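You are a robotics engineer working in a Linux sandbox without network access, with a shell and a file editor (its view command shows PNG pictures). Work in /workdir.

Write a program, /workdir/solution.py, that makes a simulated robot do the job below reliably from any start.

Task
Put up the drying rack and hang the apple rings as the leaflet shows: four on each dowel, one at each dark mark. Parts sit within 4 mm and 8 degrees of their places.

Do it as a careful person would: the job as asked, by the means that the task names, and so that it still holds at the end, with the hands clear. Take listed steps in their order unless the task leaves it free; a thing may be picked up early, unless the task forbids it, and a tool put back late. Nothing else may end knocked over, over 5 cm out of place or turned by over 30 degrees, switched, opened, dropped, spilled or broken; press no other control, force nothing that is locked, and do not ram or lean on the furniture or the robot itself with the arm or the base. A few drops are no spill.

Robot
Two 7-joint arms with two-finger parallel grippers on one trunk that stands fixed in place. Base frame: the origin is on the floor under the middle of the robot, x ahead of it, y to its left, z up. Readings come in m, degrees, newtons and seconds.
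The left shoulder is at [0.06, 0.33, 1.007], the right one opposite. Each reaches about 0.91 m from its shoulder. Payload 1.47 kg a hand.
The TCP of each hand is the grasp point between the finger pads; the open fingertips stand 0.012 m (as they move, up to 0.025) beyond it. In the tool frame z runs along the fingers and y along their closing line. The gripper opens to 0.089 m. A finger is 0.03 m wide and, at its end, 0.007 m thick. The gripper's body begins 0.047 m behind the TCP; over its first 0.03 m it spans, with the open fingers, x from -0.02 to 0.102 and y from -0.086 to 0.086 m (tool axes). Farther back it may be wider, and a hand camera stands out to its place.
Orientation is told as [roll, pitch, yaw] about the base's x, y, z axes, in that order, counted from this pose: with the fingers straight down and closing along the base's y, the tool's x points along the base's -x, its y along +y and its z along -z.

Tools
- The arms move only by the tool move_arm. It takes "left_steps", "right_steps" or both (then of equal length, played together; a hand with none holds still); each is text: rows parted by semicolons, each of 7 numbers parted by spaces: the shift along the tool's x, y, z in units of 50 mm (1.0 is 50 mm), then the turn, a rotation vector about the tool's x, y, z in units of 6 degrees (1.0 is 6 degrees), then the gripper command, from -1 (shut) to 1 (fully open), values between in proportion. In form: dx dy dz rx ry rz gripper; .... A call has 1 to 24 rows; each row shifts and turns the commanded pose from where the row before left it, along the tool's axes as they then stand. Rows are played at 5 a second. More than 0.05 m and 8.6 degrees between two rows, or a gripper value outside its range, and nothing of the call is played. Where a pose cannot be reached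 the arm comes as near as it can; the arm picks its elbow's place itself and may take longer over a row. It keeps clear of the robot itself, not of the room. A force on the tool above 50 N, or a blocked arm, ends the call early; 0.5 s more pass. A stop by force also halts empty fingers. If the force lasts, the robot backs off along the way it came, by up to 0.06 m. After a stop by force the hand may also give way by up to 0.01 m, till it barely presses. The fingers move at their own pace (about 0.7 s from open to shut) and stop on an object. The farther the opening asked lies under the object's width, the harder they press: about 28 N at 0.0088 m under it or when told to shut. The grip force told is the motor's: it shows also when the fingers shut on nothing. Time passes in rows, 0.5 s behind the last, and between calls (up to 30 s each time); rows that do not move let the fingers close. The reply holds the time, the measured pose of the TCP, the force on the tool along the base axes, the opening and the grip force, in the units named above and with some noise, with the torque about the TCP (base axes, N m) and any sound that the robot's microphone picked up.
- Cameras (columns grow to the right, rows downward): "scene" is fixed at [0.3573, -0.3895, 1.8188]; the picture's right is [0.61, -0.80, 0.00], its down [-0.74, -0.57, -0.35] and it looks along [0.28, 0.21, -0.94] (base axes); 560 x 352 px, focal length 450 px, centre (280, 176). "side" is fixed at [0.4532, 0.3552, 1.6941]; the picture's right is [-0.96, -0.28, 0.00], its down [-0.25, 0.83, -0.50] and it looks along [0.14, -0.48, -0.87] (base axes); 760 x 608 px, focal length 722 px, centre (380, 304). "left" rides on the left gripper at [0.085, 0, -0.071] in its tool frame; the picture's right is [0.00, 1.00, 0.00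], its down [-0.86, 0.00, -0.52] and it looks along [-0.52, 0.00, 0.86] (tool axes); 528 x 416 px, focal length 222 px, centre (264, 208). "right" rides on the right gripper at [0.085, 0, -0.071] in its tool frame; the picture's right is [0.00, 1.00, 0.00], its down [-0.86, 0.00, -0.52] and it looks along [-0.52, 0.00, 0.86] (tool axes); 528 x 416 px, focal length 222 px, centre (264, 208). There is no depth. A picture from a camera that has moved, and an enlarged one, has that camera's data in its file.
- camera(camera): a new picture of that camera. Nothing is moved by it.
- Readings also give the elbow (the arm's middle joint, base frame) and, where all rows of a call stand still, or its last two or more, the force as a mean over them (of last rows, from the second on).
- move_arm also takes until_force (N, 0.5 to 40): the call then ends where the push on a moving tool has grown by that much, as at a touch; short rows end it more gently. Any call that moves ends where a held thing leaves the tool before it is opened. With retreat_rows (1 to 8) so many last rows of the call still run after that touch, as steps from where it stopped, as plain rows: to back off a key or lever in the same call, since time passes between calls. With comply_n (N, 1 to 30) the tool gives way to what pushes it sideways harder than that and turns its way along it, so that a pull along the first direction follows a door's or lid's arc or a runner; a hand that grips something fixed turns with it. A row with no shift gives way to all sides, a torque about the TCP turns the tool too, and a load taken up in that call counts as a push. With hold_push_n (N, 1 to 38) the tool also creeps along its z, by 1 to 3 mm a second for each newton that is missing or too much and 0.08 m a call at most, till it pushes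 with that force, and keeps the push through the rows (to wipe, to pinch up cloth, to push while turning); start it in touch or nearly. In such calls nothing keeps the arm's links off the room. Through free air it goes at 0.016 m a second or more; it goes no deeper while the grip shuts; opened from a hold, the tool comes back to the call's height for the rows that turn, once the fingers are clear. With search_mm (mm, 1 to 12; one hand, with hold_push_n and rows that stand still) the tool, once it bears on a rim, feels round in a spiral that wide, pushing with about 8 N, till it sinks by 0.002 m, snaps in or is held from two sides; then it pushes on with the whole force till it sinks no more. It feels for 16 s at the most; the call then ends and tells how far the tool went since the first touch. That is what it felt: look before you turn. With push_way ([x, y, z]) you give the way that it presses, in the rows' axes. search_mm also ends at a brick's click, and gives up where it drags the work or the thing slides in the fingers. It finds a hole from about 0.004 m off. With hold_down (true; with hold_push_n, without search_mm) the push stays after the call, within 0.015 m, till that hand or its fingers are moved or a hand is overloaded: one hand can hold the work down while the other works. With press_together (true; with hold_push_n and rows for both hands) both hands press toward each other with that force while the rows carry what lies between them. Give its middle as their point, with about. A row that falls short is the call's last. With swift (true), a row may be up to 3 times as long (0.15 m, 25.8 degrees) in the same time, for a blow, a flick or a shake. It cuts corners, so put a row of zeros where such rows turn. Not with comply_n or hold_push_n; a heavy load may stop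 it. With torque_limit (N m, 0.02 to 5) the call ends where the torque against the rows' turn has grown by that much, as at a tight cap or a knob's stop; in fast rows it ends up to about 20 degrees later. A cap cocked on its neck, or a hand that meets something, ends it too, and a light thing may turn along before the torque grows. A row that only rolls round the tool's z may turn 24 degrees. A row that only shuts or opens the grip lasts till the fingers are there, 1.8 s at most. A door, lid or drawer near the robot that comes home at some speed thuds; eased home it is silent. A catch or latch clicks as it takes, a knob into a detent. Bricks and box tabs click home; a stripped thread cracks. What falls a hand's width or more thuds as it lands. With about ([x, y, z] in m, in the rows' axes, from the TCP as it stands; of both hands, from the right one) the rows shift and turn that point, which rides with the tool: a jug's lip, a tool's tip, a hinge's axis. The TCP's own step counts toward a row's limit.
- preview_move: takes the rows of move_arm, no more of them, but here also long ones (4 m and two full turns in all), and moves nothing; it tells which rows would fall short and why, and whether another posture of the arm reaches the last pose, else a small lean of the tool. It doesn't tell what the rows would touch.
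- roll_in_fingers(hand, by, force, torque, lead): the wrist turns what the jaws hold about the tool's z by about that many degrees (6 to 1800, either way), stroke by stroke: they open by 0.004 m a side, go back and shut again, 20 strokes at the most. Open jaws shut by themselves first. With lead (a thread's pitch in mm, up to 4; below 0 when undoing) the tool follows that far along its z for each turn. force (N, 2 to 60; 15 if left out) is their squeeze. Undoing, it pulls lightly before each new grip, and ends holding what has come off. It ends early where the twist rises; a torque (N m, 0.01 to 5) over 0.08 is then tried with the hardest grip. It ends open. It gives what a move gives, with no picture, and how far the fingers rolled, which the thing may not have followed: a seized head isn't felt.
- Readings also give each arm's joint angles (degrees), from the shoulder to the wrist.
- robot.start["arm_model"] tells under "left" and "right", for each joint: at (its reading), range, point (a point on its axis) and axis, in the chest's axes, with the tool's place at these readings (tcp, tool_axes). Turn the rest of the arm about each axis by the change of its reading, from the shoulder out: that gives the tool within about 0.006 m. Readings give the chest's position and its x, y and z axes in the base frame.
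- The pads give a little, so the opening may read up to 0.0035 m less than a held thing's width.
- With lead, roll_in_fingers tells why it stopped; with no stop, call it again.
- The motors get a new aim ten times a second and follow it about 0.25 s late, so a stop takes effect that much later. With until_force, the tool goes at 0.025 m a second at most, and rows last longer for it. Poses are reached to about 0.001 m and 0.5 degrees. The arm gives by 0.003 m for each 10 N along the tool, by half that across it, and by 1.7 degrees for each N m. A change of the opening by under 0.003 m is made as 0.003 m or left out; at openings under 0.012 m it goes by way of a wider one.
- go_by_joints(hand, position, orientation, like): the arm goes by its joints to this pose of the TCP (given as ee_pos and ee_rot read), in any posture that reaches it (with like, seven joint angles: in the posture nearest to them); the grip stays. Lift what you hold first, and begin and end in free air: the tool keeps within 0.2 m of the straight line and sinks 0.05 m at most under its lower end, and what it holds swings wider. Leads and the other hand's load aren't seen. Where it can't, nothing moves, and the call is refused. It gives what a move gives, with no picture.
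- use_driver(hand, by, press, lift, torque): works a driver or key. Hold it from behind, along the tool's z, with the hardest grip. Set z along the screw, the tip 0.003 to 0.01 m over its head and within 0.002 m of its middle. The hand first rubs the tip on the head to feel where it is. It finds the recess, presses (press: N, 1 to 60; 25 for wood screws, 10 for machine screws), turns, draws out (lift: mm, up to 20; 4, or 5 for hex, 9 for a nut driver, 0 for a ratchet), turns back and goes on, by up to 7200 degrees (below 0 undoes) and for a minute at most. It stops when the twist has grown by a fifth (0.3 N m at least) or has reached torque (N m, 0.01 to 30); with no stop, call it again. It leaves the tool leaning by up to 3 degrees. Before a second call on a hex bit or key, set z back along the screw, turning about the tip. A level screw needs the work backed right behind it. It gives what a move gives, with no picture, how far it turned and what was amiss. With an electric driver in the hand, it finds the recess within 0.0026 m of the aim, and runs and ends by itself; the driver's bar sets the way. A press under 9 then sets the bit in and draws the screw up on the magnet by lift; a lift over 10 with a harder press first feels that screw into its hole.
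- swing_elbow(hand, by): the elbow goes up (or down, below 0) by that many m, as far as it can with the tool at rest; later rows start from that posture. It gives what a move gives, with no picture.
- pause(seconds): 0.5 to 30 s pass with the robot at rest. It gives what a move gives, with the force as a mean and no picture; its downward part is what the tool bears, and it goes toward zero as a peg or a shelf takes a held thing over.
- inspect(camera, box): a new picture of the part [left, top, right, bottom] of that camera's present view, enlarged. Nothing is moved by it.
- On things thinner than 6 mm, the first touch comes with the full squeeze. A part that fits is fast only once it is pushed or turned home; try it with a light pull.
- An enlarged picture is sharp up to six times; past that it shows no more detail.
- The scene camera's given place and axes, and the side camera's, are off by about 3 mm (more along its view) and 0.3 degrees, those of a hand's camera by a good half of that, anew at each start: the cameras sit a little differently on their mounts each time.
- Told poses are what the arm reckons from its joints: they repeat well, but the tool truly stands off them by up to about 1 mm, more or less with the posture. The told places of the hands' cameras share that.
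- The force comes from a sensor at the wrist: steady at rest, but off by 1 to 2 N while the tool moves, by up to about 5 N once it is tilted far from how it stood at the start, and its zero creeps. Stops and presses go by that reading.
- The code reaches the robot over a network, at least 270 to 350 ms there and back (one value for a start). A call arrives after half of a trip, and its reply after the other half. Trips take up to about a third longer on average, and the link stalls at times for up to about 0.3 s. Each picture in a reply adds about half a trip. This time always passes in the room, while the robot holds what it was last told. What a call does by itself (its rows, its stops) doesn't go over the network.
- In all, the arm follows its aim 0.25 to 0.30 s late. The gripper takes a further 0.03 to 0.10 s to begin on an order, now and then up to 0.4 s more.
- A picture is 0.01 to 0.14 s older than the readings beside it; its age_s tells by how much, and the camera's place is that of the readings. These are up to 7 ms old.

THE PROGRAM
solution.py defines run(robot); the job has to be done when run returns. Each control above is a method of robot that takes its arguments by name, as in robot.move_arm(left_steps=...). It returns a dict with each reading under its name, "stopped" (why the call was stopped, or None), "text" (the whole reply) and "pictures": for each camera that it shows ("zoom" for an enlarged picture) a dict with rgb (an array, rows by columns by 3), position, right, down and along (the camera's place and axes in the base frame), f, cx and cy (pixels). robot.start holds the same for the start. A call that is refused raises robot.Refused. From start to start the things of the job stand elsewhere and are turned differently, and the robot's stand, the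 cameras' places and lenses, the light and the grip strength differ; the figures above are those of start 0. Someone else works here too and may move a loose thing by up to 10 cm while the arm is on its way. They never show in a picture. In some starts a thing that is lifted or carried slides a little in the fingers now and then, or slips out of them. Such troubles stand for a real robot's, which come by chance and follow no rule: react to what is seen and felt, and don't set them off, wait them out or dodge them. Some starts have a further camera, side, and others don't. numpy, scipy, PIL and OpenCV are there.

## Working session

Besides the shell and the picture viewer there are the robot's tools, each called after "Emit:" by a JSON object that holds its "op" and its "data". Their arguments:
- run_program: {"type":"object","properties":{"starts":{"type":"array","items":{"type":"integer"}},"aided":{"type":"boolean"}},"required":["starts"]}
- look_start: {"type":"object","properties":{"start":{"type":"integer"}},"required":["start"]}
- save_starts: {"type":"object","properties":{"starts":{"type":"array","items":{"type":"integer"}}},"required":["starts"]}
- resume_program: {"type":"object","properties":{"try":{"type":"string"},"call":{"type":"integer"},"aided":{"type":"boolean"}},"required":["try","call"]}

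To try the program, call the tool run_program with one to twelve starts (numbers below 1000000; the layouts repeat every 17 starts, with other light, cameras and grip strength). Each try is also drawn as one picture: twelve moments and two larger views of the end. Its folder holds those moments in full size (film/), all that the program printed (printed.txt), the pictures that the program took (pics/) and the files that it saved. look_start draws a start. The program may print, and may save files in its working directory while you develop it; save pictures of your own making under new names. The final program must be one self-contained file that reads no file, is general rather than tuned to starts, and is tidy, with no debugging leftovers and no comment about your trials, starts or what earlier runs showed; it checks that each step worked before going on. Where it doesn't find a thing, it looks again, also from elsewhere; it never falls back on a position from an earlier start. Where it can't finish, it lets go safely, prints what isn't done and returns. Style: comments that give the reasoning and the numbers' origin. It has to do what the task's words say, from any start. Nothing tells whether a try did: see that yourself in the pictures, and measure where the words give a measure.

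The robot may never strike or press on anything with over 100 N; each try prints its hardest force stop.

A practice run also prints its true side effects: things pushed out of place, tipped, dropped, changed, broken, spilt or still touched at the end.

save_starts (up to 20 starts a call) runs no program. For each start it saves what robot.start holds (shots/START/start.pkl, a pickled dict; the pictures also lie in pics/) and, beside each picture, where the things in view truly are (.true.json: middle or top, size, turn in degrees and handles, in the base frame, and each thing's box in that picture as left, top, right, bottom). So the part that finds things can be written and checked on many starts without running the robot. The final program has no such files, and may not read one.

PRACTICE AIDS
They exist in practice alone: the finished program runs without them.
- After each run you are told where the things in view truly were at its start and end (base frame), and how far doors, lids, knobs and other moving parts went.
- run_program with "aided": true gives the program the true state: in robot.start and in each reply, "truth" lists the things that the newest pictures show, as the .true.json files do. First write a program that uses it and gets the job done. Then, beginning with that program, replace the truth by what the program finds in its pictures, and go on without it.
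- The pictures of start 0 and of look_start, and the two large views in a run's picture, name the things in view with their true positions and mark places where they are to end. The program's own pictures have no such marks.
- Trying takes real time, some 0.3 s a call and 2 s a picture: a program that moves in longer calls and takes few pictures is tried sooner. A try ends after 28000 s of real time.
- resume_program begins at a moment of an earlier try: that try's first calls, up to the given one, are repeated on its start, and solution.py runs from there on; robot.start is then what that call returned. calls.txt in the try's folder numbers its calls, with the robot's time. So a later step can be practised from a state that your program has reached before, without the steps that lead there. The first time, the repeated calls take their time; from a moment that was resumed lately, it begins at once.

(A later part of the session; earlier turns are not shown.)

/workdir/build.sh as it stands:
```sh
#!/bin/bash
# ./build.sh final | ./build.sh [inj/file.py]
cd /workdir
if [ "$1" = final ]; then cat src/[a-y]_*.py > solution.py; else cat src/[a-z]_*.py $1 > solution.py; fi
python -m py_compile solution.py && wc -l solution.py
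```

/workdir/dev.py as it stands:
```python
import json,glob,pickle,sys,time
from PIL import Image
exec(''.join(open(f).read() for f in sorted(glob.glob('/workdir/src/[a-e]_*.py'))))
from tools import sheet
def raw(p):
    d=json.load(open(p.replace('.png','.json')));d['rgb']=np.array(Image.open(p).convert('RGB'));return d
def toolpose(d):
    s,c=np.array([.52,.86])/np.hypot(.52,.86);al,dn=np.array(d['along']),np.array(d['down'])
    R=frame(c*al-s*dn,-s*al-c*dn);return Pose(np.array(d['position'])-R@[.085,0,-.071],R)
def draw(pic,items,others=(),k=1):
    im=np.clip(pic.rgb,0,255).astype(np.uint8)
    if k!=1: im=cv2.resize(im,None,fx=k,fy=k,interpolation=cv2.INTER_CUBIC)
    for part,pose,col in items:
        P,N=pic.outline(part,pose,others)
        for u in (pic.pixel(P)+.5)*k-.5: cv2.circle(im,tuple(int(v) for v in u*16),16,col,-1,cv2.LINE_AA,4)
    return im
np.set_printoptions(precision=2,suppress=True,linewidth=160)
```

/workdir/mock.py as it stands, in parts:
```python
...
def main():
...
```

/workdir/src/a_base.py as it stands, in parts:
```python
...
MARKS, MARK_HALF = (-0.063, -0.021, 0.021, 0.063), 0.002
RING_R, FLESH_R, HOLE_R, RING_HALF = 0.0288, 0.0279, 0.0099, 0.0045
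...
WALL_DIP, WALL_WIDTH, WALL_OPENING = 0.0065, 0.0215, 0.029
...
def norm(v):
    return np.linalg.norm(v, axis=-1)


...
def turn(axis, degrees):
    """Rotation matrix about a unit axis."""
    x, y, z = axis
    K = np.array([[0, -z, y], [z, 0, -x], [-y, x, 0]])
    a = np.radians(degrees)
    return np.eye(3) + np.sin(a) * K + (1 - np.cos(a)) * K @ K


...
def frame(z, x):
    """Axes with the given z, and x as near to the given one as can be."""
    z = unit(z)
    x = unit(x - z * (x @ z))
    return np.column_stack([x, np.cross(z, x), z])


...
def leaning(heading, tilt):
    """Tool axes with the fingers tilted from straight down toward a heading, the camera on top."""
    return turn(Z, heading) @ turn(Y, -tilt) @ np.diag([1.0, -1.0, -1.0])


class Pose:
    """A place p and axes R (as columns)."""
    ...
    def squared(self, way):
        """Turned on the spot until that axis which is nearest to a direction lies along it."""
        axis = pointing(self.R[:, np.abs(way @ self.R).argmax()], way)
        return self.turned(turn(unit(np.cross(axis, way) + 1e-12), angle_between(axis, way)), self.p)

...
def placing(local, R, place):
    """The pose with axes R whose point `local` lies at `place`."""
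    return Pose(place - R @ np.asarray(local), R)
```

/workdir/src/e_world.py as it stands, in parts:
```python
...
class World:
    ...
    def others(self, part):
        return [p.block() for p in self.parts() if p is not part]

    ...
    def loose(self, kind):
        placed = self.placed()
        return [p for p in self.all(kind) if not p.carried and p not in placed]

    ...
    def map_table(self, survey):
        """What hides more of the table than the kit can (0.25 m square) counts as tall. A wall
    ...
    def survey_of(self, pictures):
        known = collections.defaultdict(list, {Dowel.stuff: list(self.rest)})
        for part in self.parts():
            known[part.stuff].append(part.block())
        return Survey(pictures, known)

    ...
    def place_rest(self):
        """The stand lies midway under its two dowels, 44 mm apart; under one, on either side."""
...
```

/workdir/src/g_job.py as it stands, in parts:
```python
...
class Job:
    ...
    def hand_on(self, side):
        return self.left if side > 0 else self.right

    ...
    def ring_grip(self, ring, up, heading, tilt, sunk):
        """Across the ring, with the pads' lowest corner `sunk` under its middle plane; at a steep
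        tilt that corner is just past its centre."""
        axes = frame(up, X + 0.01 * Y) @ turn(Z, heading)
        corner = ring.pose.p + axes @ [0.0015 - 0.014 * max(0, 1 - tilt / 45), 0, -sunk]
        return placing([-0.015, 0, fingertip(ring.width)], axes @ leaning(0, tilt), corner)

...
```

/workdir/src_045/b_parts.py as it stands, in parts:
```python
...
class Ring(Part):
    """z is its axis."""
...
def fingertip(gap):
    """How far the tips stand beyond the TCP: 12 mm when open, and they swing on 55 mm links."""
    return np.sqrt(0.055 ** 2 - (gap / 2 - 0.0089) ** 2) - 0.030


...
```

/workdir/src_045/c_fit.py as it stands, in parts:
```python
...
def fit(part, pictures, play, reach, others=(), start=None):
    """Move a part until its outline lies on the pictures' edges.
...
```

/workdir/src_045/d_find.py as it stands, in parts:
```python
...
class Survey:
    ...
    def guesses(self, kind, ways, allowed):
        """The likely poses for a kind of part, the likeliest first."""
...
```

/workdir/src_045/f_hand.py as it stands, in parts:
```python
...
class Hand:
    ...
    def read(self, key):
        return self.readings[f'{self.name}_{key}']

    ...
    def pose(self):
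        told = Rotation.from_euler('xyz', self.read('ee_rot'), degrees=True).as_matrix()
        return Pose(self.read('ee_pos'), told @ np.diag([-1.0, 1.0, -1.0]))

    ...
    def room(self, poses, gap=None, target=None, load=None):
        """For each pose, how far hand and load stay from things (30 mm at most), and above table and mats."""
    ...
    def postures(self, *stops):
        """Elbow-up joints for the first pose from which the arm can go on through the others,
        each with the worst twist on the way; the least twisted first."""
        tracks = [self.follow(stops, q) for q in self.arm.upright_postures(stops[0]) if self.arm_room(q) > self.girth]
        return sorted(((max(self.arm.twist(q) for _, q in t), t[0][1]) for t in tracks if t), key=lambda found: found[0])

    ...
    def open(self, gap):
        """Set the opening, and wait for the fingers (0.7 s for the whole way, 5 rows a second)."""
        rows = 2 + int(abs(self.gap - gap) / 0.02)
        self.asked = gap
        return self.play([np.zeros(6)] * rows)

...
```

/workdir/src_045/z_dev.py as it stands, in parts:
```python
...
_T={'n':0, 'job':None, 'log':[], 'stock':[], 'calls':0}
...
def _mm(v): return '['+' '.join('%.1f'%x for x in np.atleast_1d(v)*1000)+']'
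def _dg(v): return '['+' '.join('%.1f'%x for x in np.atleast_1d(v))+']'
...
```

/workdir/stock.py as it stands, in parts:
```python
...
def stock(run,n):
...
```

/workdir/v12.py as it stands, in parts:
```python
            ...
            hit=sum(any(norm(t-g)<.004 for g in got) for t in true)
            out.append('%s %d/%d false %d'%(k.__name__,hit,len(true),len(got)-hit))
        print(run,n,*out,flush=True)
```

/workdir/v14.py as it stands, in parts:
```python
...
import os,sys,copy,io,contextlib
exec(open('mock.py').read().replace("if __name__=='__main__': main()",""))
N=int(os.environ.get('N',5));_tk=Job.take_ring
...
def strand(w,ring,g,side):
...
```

```bash
cd /workdir && cat > v15.py <<'EOF'
# brute force: which grips reach a ring stranded behind the rack?
exec(open('v14.py').read().replace("if __name__=='__main__': main()",""))
def families(ring):
    n=ring.pose.R[:,2]
    for face,heading,tilt in itertools.product((1,-1),range(-180,180,10),(0,15,30,40,50,60,70,80,90)):
        yield 'across',(face,heading,tilt),Job.ring_grip(None,ring,face*n,heading,tilt,0.001),ring.width+.008
    for face,heading,tilt,side in itertools.product((1,-1),range(-180,180,15),(45,30,60),SIDES):
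        axes=frame(face*n,X+.01*Y)@turn(Z,heading)
        corner=[-WALL_DIP/np.tan(np.radians(2*tilt)),side*(RING_R-WALL_WIDTH/2),RING_HALF-WALL_DIP]
        yield 'wall',(face,heading,tilt,side),placing([-.015,0,fingertip(WALL_WIDTH)],axes@leaning(0,tilt),ring.pose.p+axes@corner),WALL_OPENING
    for face,heading,off in itertools.product((1,-1),range(-180,180,10),(0,.015,-.015,.025,-.025)):
        axes=frame(face*n,X+.01*Y)@turn(Z,heading);z=axes[:,0];R=np.column_stack([np.cross(axes[:,2],z),axes[:,2],z])
        yield 'nip',(face,heading,off),placing([off,0,fingertip(.009)+.014-.5*abs(off)],R,ring.pose.p),.017
def tk(s,hand,mark):
    if mark==MARKS[3] and not hasattr(s,'done%d'%hand.side):
        setattr(s,'done%d'%hand.side,1);w=s.world;g=np.random.default_rng(s.robot.k*2+hand.side+1000)
        for i in range(N):
            j=copy.deepcopy(s);_T['job']=j;h=j.hand_on(hand.side);w=j.world
            ring=min(w.loose(Ring),key=lambda r:-hand.side*r.pose.p[1])
            w.things=[t for t in w.things if t is ring or t not in w.loose(Ring)]
            kind=strand(w,ring,g,hand.side)
            if not kind: continue
            out=[]
            for away in (0,1):
                if away:
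                    w.things=[t for t in w.things if not t.carried];h.other.blocks=lambda:[]
                cnt=collections.Counter();best={}
                for fam,par,grip,gap in families(ring):
                    if grip.R[2,2]>-.2 or grip.R[0,2]<-.1: continue
                    r,hh=h.room([grip],gap,ring)
                    if r[0]>.0015 and hh[0]>.0004:
                        cnt[fam]+=1
                        if cnt[fam+'R']<3 and h.postures(grip): cnt[fam+'R']+=1;best[fam]=par
                out.append(' '.join('%s %d/%d'%(f,cnt[f+'R'],cnt[f]) for f in('across','wall','nip')))
            print(s.robot.k,'%+d'%hand.side,kind,_mm((ring.pose.p-w.middle)[:2]),_dg(ring.pose.R[:,2]*10),' | '.join(out),best,file=sys.stderr,flush=True)
        _T['job']=s
    return _tk(s,hand,mark)
Job.take_ring=tk
main()
EOF
(timeout 560 python v15.py 0 2 16 > /tmp/a.txt 2>&1 & timeout 560 python v15.py 8 11 14 > /tmp/b.txt 2>&1; wait); cat /tmp/a.txt /tmp/b.txt | grep -v cpu | sed 's/across/a/g;s/wall/w/g;s/nip/n/g' | cut -c1-170
```

```text
0 +1 lean [118.9 57.5] [9.1 4.1 -1.2] a 0/0 w 0/0 n 0/4 | a 0/8 w 0/8 n 0/4 {}
0 +1 lean [122.6 60.2] [9.6 -2.3 -1.6] a 0/1 w 0/2 n 0/0 | a 0/17 w 0/7 n 0/0 {}
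0 +1 edge [107.5 56.0] [-0.4 10.0 0.0] a 0/0 w 0/0 n 0/2 | a 0/0 w 0/0 n 0/20 {}
0 +1 lean [120.3 173.0] [9.0 3.9 -1.9] a 3/17 w 3/8 n 3/33 | a 3/17 w 3/12 n 3/33 {'a': (-1, -70, 80), 'w': (-1, -60, 60, 1), 'n': (-1, -40, -0.015)}
0 +1 lean [122.8 92.1] [9.9 -0.9 -1.2] a 0/8 w 0/1 n 0/0 | a 0/19 w 0/3 n 0/0 {}
0 -1 lean [116.5 -175.8] [6.8 -5.9 -4.3] a 3/8 w 3/14 n 3/24 | a 3/8 w 3/16 n 3/24 {'a': (-1, 70, 80), 'w': (-1, 60, 60, -1), 'n': (1, -50, 0)}
0 -1 lean [123.1 -54.2] [9.7 -1.8 -1.5] a 2/16 w 0/0 n 0/0 | a 2/16 w 0/0 n 0/0 {'a': (-1, 120, 70)}
0 -1 edge [108.4 -142.2] [4.8 8.8 0.0] a 0/0 w 3/9 n 3/23 | a 0/0 w 3/9 n 3/27 {'w': (-1, -45, 45, 1), 'n': (1, 60, 0)}
0 -1 lean [128.7 -142.4] [9.5 -0.4 -3.1] a 1/22 w 0/19 n 0/0 | a 1/22 w 0/19 n 0/0 {'a': (-1, 160, 40)}
0 -1 edge [107.3 -77.8] [2.7 9.6 0.0] a 0/0 w 0/0 n 3/11 | a 0/0 w 0/0 n 3/11 {'n': (-1, -60, -0.025)}
2 +1 flat [101.7 36.4] [0.0 0.0 10.0] a 0/0 w 0/0 n 0/0 | a 2/9 w 3/7 n 0/0 {'a': (1, 0, 30), 'w': (1, 0, 45, -1)}
2 +1 flat [101.7 77.5] [0.0 0.0 10.0] a 0/0 w 0/0 n 0/0 | a 0/5 w 0/0 n 0/0 {}
2 +1 flat [101.7 147.7] [0.0 0.0 10.0] a 0/3 w 3/4 n 0/0 | a 0/7 w 3/4 n 0/0 {'w': (1, -15, 60, 1)}
2 +1 flat [101.7 52.4] [0.0 0.0 10.0] a 0/0 w 0/0 n 0/0 | a 0/6 w 1/3 n 0/0 {'w': (1, 15, 45, -1)}
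2 +1 edge [114.7 119.4] [2.7 9.6 0.0] a 0/0 w 2/3 n 0/12 | a 0/0 w 2/3 n 3/20 {'w': (1, 30, 60, -1), 'n': (-1, -60, -0.025)}
2 -1 edge [116.8 -57.6] [5.8 8.1 0.0] a 0/0 w 0/1 n 0/7 | a 0/0 w 0/1 n 0/7 {}
2 -1 lean [139.4 -152.2] [9.1 -0.2 -4.2] a 3/35 w 3/32 n 0/0 | a 3/35 w 3/32 n 0/0 {'a': (-1, 160, 40), 'w': (-1, 165, 45, -1)}
2 -1 edge [114.6 -88.1] [-2.4 9.7 0.0] a 0/0 w 1/2 n 2/12 | a 0/0 w 1/2 n 2/12 {'w': (-1, -30, 60, 1), 'n': (-1, -60, -0.025)}
2 -1 edge [114.6 -161.3] [-1.9 9.8 0.0] a 2/2 w 2/3 n 3/28 | a 2/2 w 2/3 n 3/28 {'a': (-1, -50, 90), 'w': (-1, -30, 60, 1), 'n': (-1, -80, 0.015)}
2 -1 edge [118.3 -48.1] [-6.8 7.3 0.0] a 0/0 w 0/0 n 0/5 | a 0/0 w 0/0 n 0/5 {}
16 +1 lean [129.6 185.6] [8.7 3.1 -3.7] a 3/18 w 3/20 n 0/0 | a 3/19 w 3/25 n 0/0 {'a': (-1, -110, 50), 'w': (-1, -120, 30, -1)}
16 +1 lean [131.9 197.2] [9.6 1.2 -2.7] a 3/35 w 3/28 n 0/0 | a 3/37 w 3/32 n 0/0 {'a': (-1, -150, 30), 'w': (-1, -150, 45, -1)}
16 +1 edge [112.3 62.5] [-1.1 9.9 0.0] a 0/0 w 0/0 n 0/4 | a 0/0 w 0/0 n 0/20 {}
16 +1 edge [112.6 134.9] [-0.0 10.0 0.0] a 0/0 w 1/3 n 0/20 | a 2/3 w 1/3 n 2/24 {'a': (1, 60, 80), 'w': (1, 30, 60, -1), 'n': (-1, -50, -0.025)}
16 +1 lean [128.7 28.3] [9.8 1.3 -1.5] a 0/0 w 0/0 n 0/0 | a 0/27 w 0/15 n 0/0 {}
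16 -1 lean [130.5 -59.7] [9.7 1.3 -2.2] a 0/16 w 0/5 n 0/0 | a 0/16 w 0/5 n 0/0 {}
16 -1 edge [116.7 -21.8] [7.2 6.9 0.0] a 0/0 w 0/0 n 0/8 | a 0/0 w 0/0 n 0/8 {}
16 -1 prop [99.7 -51.2] [3.7 0.0 9.3] a 0/0 w 0/0 n 0/0 | a 0/0 w 0/0 n 0/0 {}
16 -1 lean [138.9 -37.5] [8.7 0.2 -4.9] a 0/4 w 0/6 n 0/0 | a 0/4 w 0/6 n 0/0 {}
16 -1 lean [137.1 -59.7] [8.5 0.7 -5.2] a 0/10 w 0/13 n 0/0 | a 0/10 w 0/13 n 0/0 {}
8 +1 edge [116.2 184.3] [-4.3 9.0 0.0] a 2/2 w 3/10 n 3/30 | a 3/3 w 3/10 n 3/38 {'a': (1, 70, 90), 'w': (1, 45, 60, -1), 'n': (1, 60, 0)}
8 +1 flat [102.6 33.7] [0.0 0.0 10.0] a 0/0 w 0/0 n 0/0 | a 3/16 w 3/9 n 0/0 {'a': (1, 20, 50), 'w': (1, -15, 30, -1)}
8 +1 edge [116.4 103.3] [-4.6 8.9 0.0] a 0/0 w 0/1 n 0/3 | a 0/0 w 0/1 n 0/25 {}
8 +1 edge [115.6 83.0] [0.6 10.0 0.0] a 0/0 w 0/0 n 0/8 | a 0/0 w 0/2 n 3/25 {'n': (-1, -60, -0.015)}
8 +1 lean [129.7 80.5] [9.0 -3.7 -2.4] a 0/0 w 0/8 n 0/0 | a 0/19 w 0/21 n 0/0 {}
8 -1 lean [131.4 -92.0] [9.9 1.0 -1.3] a 0/16 w 0/2 n 0/0 | a 0/16 w 0/2 n 0/0 {}
8 -1 edge [115.6 -26.1] [-0.6 10.0 0.0] a 0/0 w 0/0 n 1/15 | a 0/0 w 0/0 n 1/16 {'n': (-1, -60, -0.015)}
8 -1 lean [128.5 -90.3] [8.7 -4.3 -2.4] a 2/11 w 0/2 n 0/0 | a 2/11 w 0/2 n 0/0 {'a': (-1, 90, 70)}
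8 -1 edge [115.8 -71.3] [-0.2 10.0 0.0] a 0/0 w 0/0 n 2/14 | a 0/0 w 0/0 n 2/14 {'n': (-1, -60, -0.025)}
8 -1 lean [127.1 -208.5] [7.6 5.1 -4.0] a 3/39 w 3/39 n 0/0 | a 3/39 w 3/40 n 0/0 {'a': (-1, -140, 40), 'w': (-1, -135, 45, -1)}
11 +1 edge [101.7 87.8] [-1.8 9.8 0.0] a 0/0 w 0/0 n 0/8 | a 0/0 w 0/0 n 2/20 {'n': (-1, -50, -0.025)}
11 +1 flat [90.9 169.4] [0.0 0.0 10.0] a 0/8 w 3/17 n 0/0 | a 1/10 w 3/18 n 0/0 {'a': (1, 20, 30), 'w': (1, -75, 60, -1)}
11 +1 edge [106.5 184.6] [6.2 7.8 0.0] a 3/5 w 1/1 n 3/55 | a 3/5 w 2/4 n 3/55 {'a': (-1, -60, 80), 'w': (-1, -45, 60, 1), 'n': (1, 40, 0.015)}
11 +1 lean [117.8 73.5] [8.2 -3.6 -4.4] a 0/0 w 0/4 n 0/0 | a 0/2 w 0/13 n 0/0 {}
11 +1 edge [101.8 94.7] [-2.8 9.6 0.0] a 0/0 w 0/0 n 0/7 | a 0/0 w 0/0 n 2/20 {'n': (-1, -50, -0.025)}
11 -1 lean [112.2 -94.9] [8.7 4.8 -1.4] a 0/0 w 0/5 n 0/0 | a 0/0 w 0/5 n 0/0 {}
11 -1 lean [119.9 -54.9] [8.7 -2.9 -4.1] a 0/0 w 0/3 n 0/0 | a 0/0 w 0/4 n 0/0 {}
11 -1 lean [110.2 -135.1] [6.5 -6.1 -4.4] a 2/3 w 0/2 n 3/24 | a 2/3 w 1/3 n 3/24 {'a': (-1, 80, 80), 'w': (-1, 45, 60, -1), 'n': (1, -60, 0)}
11 -1 lean [126.8 -31.8] [8.6 -0.7 -5.1] a 0/7 w 0/11 n 0/0 | a 0/10 w 0/11 n 0/0 {}
11 -1 lean [124.0 -125.1] [8.9 -1.5 -4.2] a 1/20 w 1/10 n 0/0 | a 1/20 w 3/15 n 0/0 {'a': (-1, 140, 50), 'w': (-1, 135, 45, -1)}
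14 +1 lean [112.8 187.4] [9.6 2.1 -1.7] a 3/26 w 3/16 n 0/0 | a 3/30 w 3/18 n 0/0 {'a': (-1, -120, 40), 'w': (-1, -135, 60, -1)}
14 +1 prop [84.2 93.7] [3.7 0.0 9.3] a 0/0 w 0/0 n 0/0 | a 0/2 w 0/1 n 0/0 {}
14 +1 lean [112.9 118.1] [8.1 -3.6 -4.6] a 0/1 w 0/12 n 0/0 | a 0/1 w 0/14 n 0/0 {}
14 +1 lean [113.7 194.1] [9.8 -0.7 -1.6] a 2/24 w 3/23 n 0/0 | a 2/26 w 3/25 n 0/0 {'a': (-1, 170, 40), 'w': (-1, -165, 30, 1)}
14 +1 lean [108.2 202.4] [8.2 -5.1 -2.6] a 3/31 w 3/41 n 0/0 | a 3/32 w 3/42 n 0/1 {'a': (-1, 90, 60), 'w': (-1, 60, 45, -1)}
14 -1 lean [108.5 -25.6] [9.3 -3.6 -0.9] a 0/0 w 0/0 n 0/0 | a 0/0 w 0/0 n 0/0 {}
14 -1 edge [100.6 -91.9] [6.9 7.3 0.0] a 0/0 w 0/0 n 0/9 | a 0/0 w 0/0 n 0/9 {}
14 -1 lean [120.5 -28.3] [9.2 0.5 -3.9] a 0/11 w 0/5 n 0/0 | a 0/11 w 0/6 n 0/0 {}
14 -1 lean [117.4 -67.1] [8.8 2.1 -4.2] a 0/4 w 0/5 n 0/0 | a 0/4 w 0/6 n 0/0 {}
14 -1 edge [98.2 -54.1] [5.1 8.6 0.0] a 0/0 w 0/0 n 0/2 | a 0/0 w 0/0 n 0/2 {}
```

```bash
cd /workdir && cat > v16.py <<'EOF'
from stock import *
import time
run='045_start135';true=np.array([0.832,-0.068,0.778])
def twinsA(self):
    if abs(self.pose.R[2, 2]) > 0.5:
        return [self.pose]
    along = np.cross(self.pose.R[:, 2], Z)
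    return [Pose(self.pose.p - lower * Z + by * along, turn(Z, yaw) @ self.pose.squared(Z).R)
            for lower in (0, 0.008, 0.016) for by in (0, -0.014, 0.014) for yaw in (0, -12, 12)] + [self.pose]
def twinsB(self):
    if abs(self.pose.R[2, 2]) > 0.5:
        return [self.pose]
    along = np.cross(self.pose.R[:, 2], Z)
    return [Pose(self.pose.p - lower * Z + by * along, turn(Z, yaw) @ R)
            for lower in (0, 0.008, 0.016) for by in (0, -0.014, 0.014) for yaw in (0, -12, 12) for R in (self.pose.squared(Z).R,self.pose.R)]
for n in (5,6,8,10,12,16):
    w,P,T=stock(run,n);w.place_rest();S=w.survey_of(P);w.map_table(S)
    for g in S.guesses(Ring,Ring.fallen,w.table):
        out=[]
        for tw in (Ring.twins,twinsA,twinsB):
            t=time.time();f=max((fit(Ring(t),P,Ring.play,.005,w.others(None)) for t in tw(Ring(g))),key=lambda f:f[1])
            out.append('%.2f err %.0f %.1fs'%(f[1],1e3*norm(f[0].p-true),time.time()-t))
        print(n,len(P),(g.p*1e3).round(),g.R[:,2].round(2),*out,f[0].R[:,2].round(2),sep=' | ')
EOF
./build.sh && python v16.py
```

```text
2381 solution.py
5 | 5 | [840. -70. 774.] | [0. 0. 1.] | 0.21 err 13 0.0s | 0.21 err 13 0.0s | 0.21 err 13 0.0s | [0.1  0.04 0.99]
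5 | 5 | [828. -46. 799.] | [0.81 0.47 0.34] | 0.33 err 31 0.4s | 0.36 err 7 1.2s | 0.42 err 15 2.0s | [0.85 0.45 0.28]
6 | 5 | [840. -70. 774.] | [0. 0. 1.] | 0.21 err 13 0.0s | 0.21 err 13 0.0s | 0.21 err 13 0.0s | [0.1  0.04 0.99]
6 | 5 | [828. -46. 799.] | [0.81 0.47 0.34] | 0.32 err 31 0.4s | 0.35 err 7 1.0s | 0.42 err 15 2.1s | [0.85 0.45 0.28]
8 | 8 | [840. -70. 774.] | [0. 0. 1.] | 0.19 err 13 0.1s | 0.19 err 13 0.1s | 0.19 err 13 0.1s | [0.11 0.04 0.99]
8 | 8 | [830. -50. 799.] | [0.81 0.47 0.34] | 0.35 err 21 0.6s | 0.35 err 21 1.7s | 0.37 err 8 3.3s | [0.93 0.29 0.23]
10 | 10 | [842. -70. 774.] | [0. 0. 1.] | 0.20 err 10 0.1s | 0.20 err 10 0.1s | 0.20 err 10 0.1s | [0.2  0.13 0.97]
10 | 10 | [830. -50. 799.] | [0.81 0.47 0.34] | 0.30 err 20 0.9s | 0.32 err 7 2.1s | 0.37 err 13 4.1s | [0.89 0.29 0.37]
12 | 5 | [838. -66. 774.] | [0. 0. 1.] | 0.25 err 7 0.0s | 0.25 err 7 0.0s | 0.25 err 7 0.0s | [0.22 0.22 0.95]
16 | 10 | [838. -66. 774.] | [0. 0. 1.] | 0.20 err 10 0.1s | 0.20 err 10 0.1s | 0.20 err 10 0.1s | [0.12 0.09 0.99]
```

```bash
cd /workdir && ls && cat build.sh && wc -l src/*.py && cat mockall.sh && diff -r src_045 src
```

```text
__pycache__
build.sh
c1.py
d1.py
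d10.py
d2.py
d3.py
d4.py
d5.py
d6.py
d7.py
d8.py
d9.py
dev.py
dl.sh
e1.py
e2.py
e3.py
ed.py
exp.py
fits.py
fits2.py
inj
kin.py
lg.sh
lib0.py
lk.py
mock.py
mock2.py
mockall.sh
ov.py
ov.txt
pics
runs
s1.py
s2.py
s2all.sh
s3.py
s4.py
s5.py
s6.py
shots
solution.py
src
src_021
src_028
src_029
src_030
src_032
src_037
src_045
st.py
start0
stock.py
sv.py
t1.py
t10.py
t2.py
t3.py
t4.py
t5.py
t6.py
t7.py
t8.py
t9.py
tools.py
tv.py
u1.py
u2.py
u3.py
u4.py
u5.py
u6.py
v1.py
v10.py
v11.py
v12.py
v13.py
v14.py
v15.py
v16.py
v2.py
v3.py
v4.py
v5.py
v6.py
v7.py
v8.py
v9.py
wd.py
#!/bin/bash
# ./build.sh final | ./build.sh [inj/file.py]
cd /workdir
if [ "$1" = final ]; then cat src/[a-y]_*.py > solution.py; else cat src/[a-z]_*.py $1 > solution.py; fi
python -m py_compile solution.py && wc -l solution.py
   138 src/a_base.py
   325 src/b_parts.py
   115 src/c_fit.py
    96 src/d_find.py
   229 src/e_world.py
   559 src/f_hand.py
   764 src/g_job.py
   155 src/z_dev.py
  2381 total
#!/bin/bash
cd /workdir; (timeout 550 python -u ${M:-mock.py} 0 1 2 3 4 5 6 7 8 > pics/m_a.txt 2>&1 & timeout 550 python -u ${M:-mock.py} 9 10 11 12 13 14 15 16 > pics/m_b.txt 2>&1; wait); cat pics/m_a.txt pics/m_b.txt | cut -c1-200 | grep -v "^  " | grep .
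diff -r src_045/a_base.py src/a_base.py
22a23
> LEAFLET_SLOPE = 0.5                 # it leans back by 30 degrees (0.58), less a margin
diff -r src_045/e_world.py src/e_world.py
143c143,146
<         cells = np.clip(np.rint((points[:, :2] - GRID_FROM) / CELL).astype(int), 0, GRID_CELLS - 1)
---
>         # The leaflet behind the rack leans back, so higher up there is more room than the plan shows.
>         behind = np.maximum(points[:, 0] - self.middle[0], 0) * (np.abs(points[:, 1] - self.middle[1]) < 0.33)
>         plan = points[:, :2] - np.outer(np.minimum(LEAFLET_SLOPE * (points[:, 2] - TABLE), behind), X[:2])
>         cells = np.clip(np.rint((plan - GRID_FROM) / CELL).astype(int), 0, GRID_CELLS - 1)
diff -r src_045/g_job.py src/g_job.py
708,709c708
<                 # What is not accounted for may be in the rack, and hide some of the base's edges.
<                 self.find_base_again(picture, 0.02, 0.6 if self.world.is_complete() else Base.shown)
---
>                 self.find_base_again(picture, 0.1, Base.shown)      # parts and shadows hide much of its outline
```

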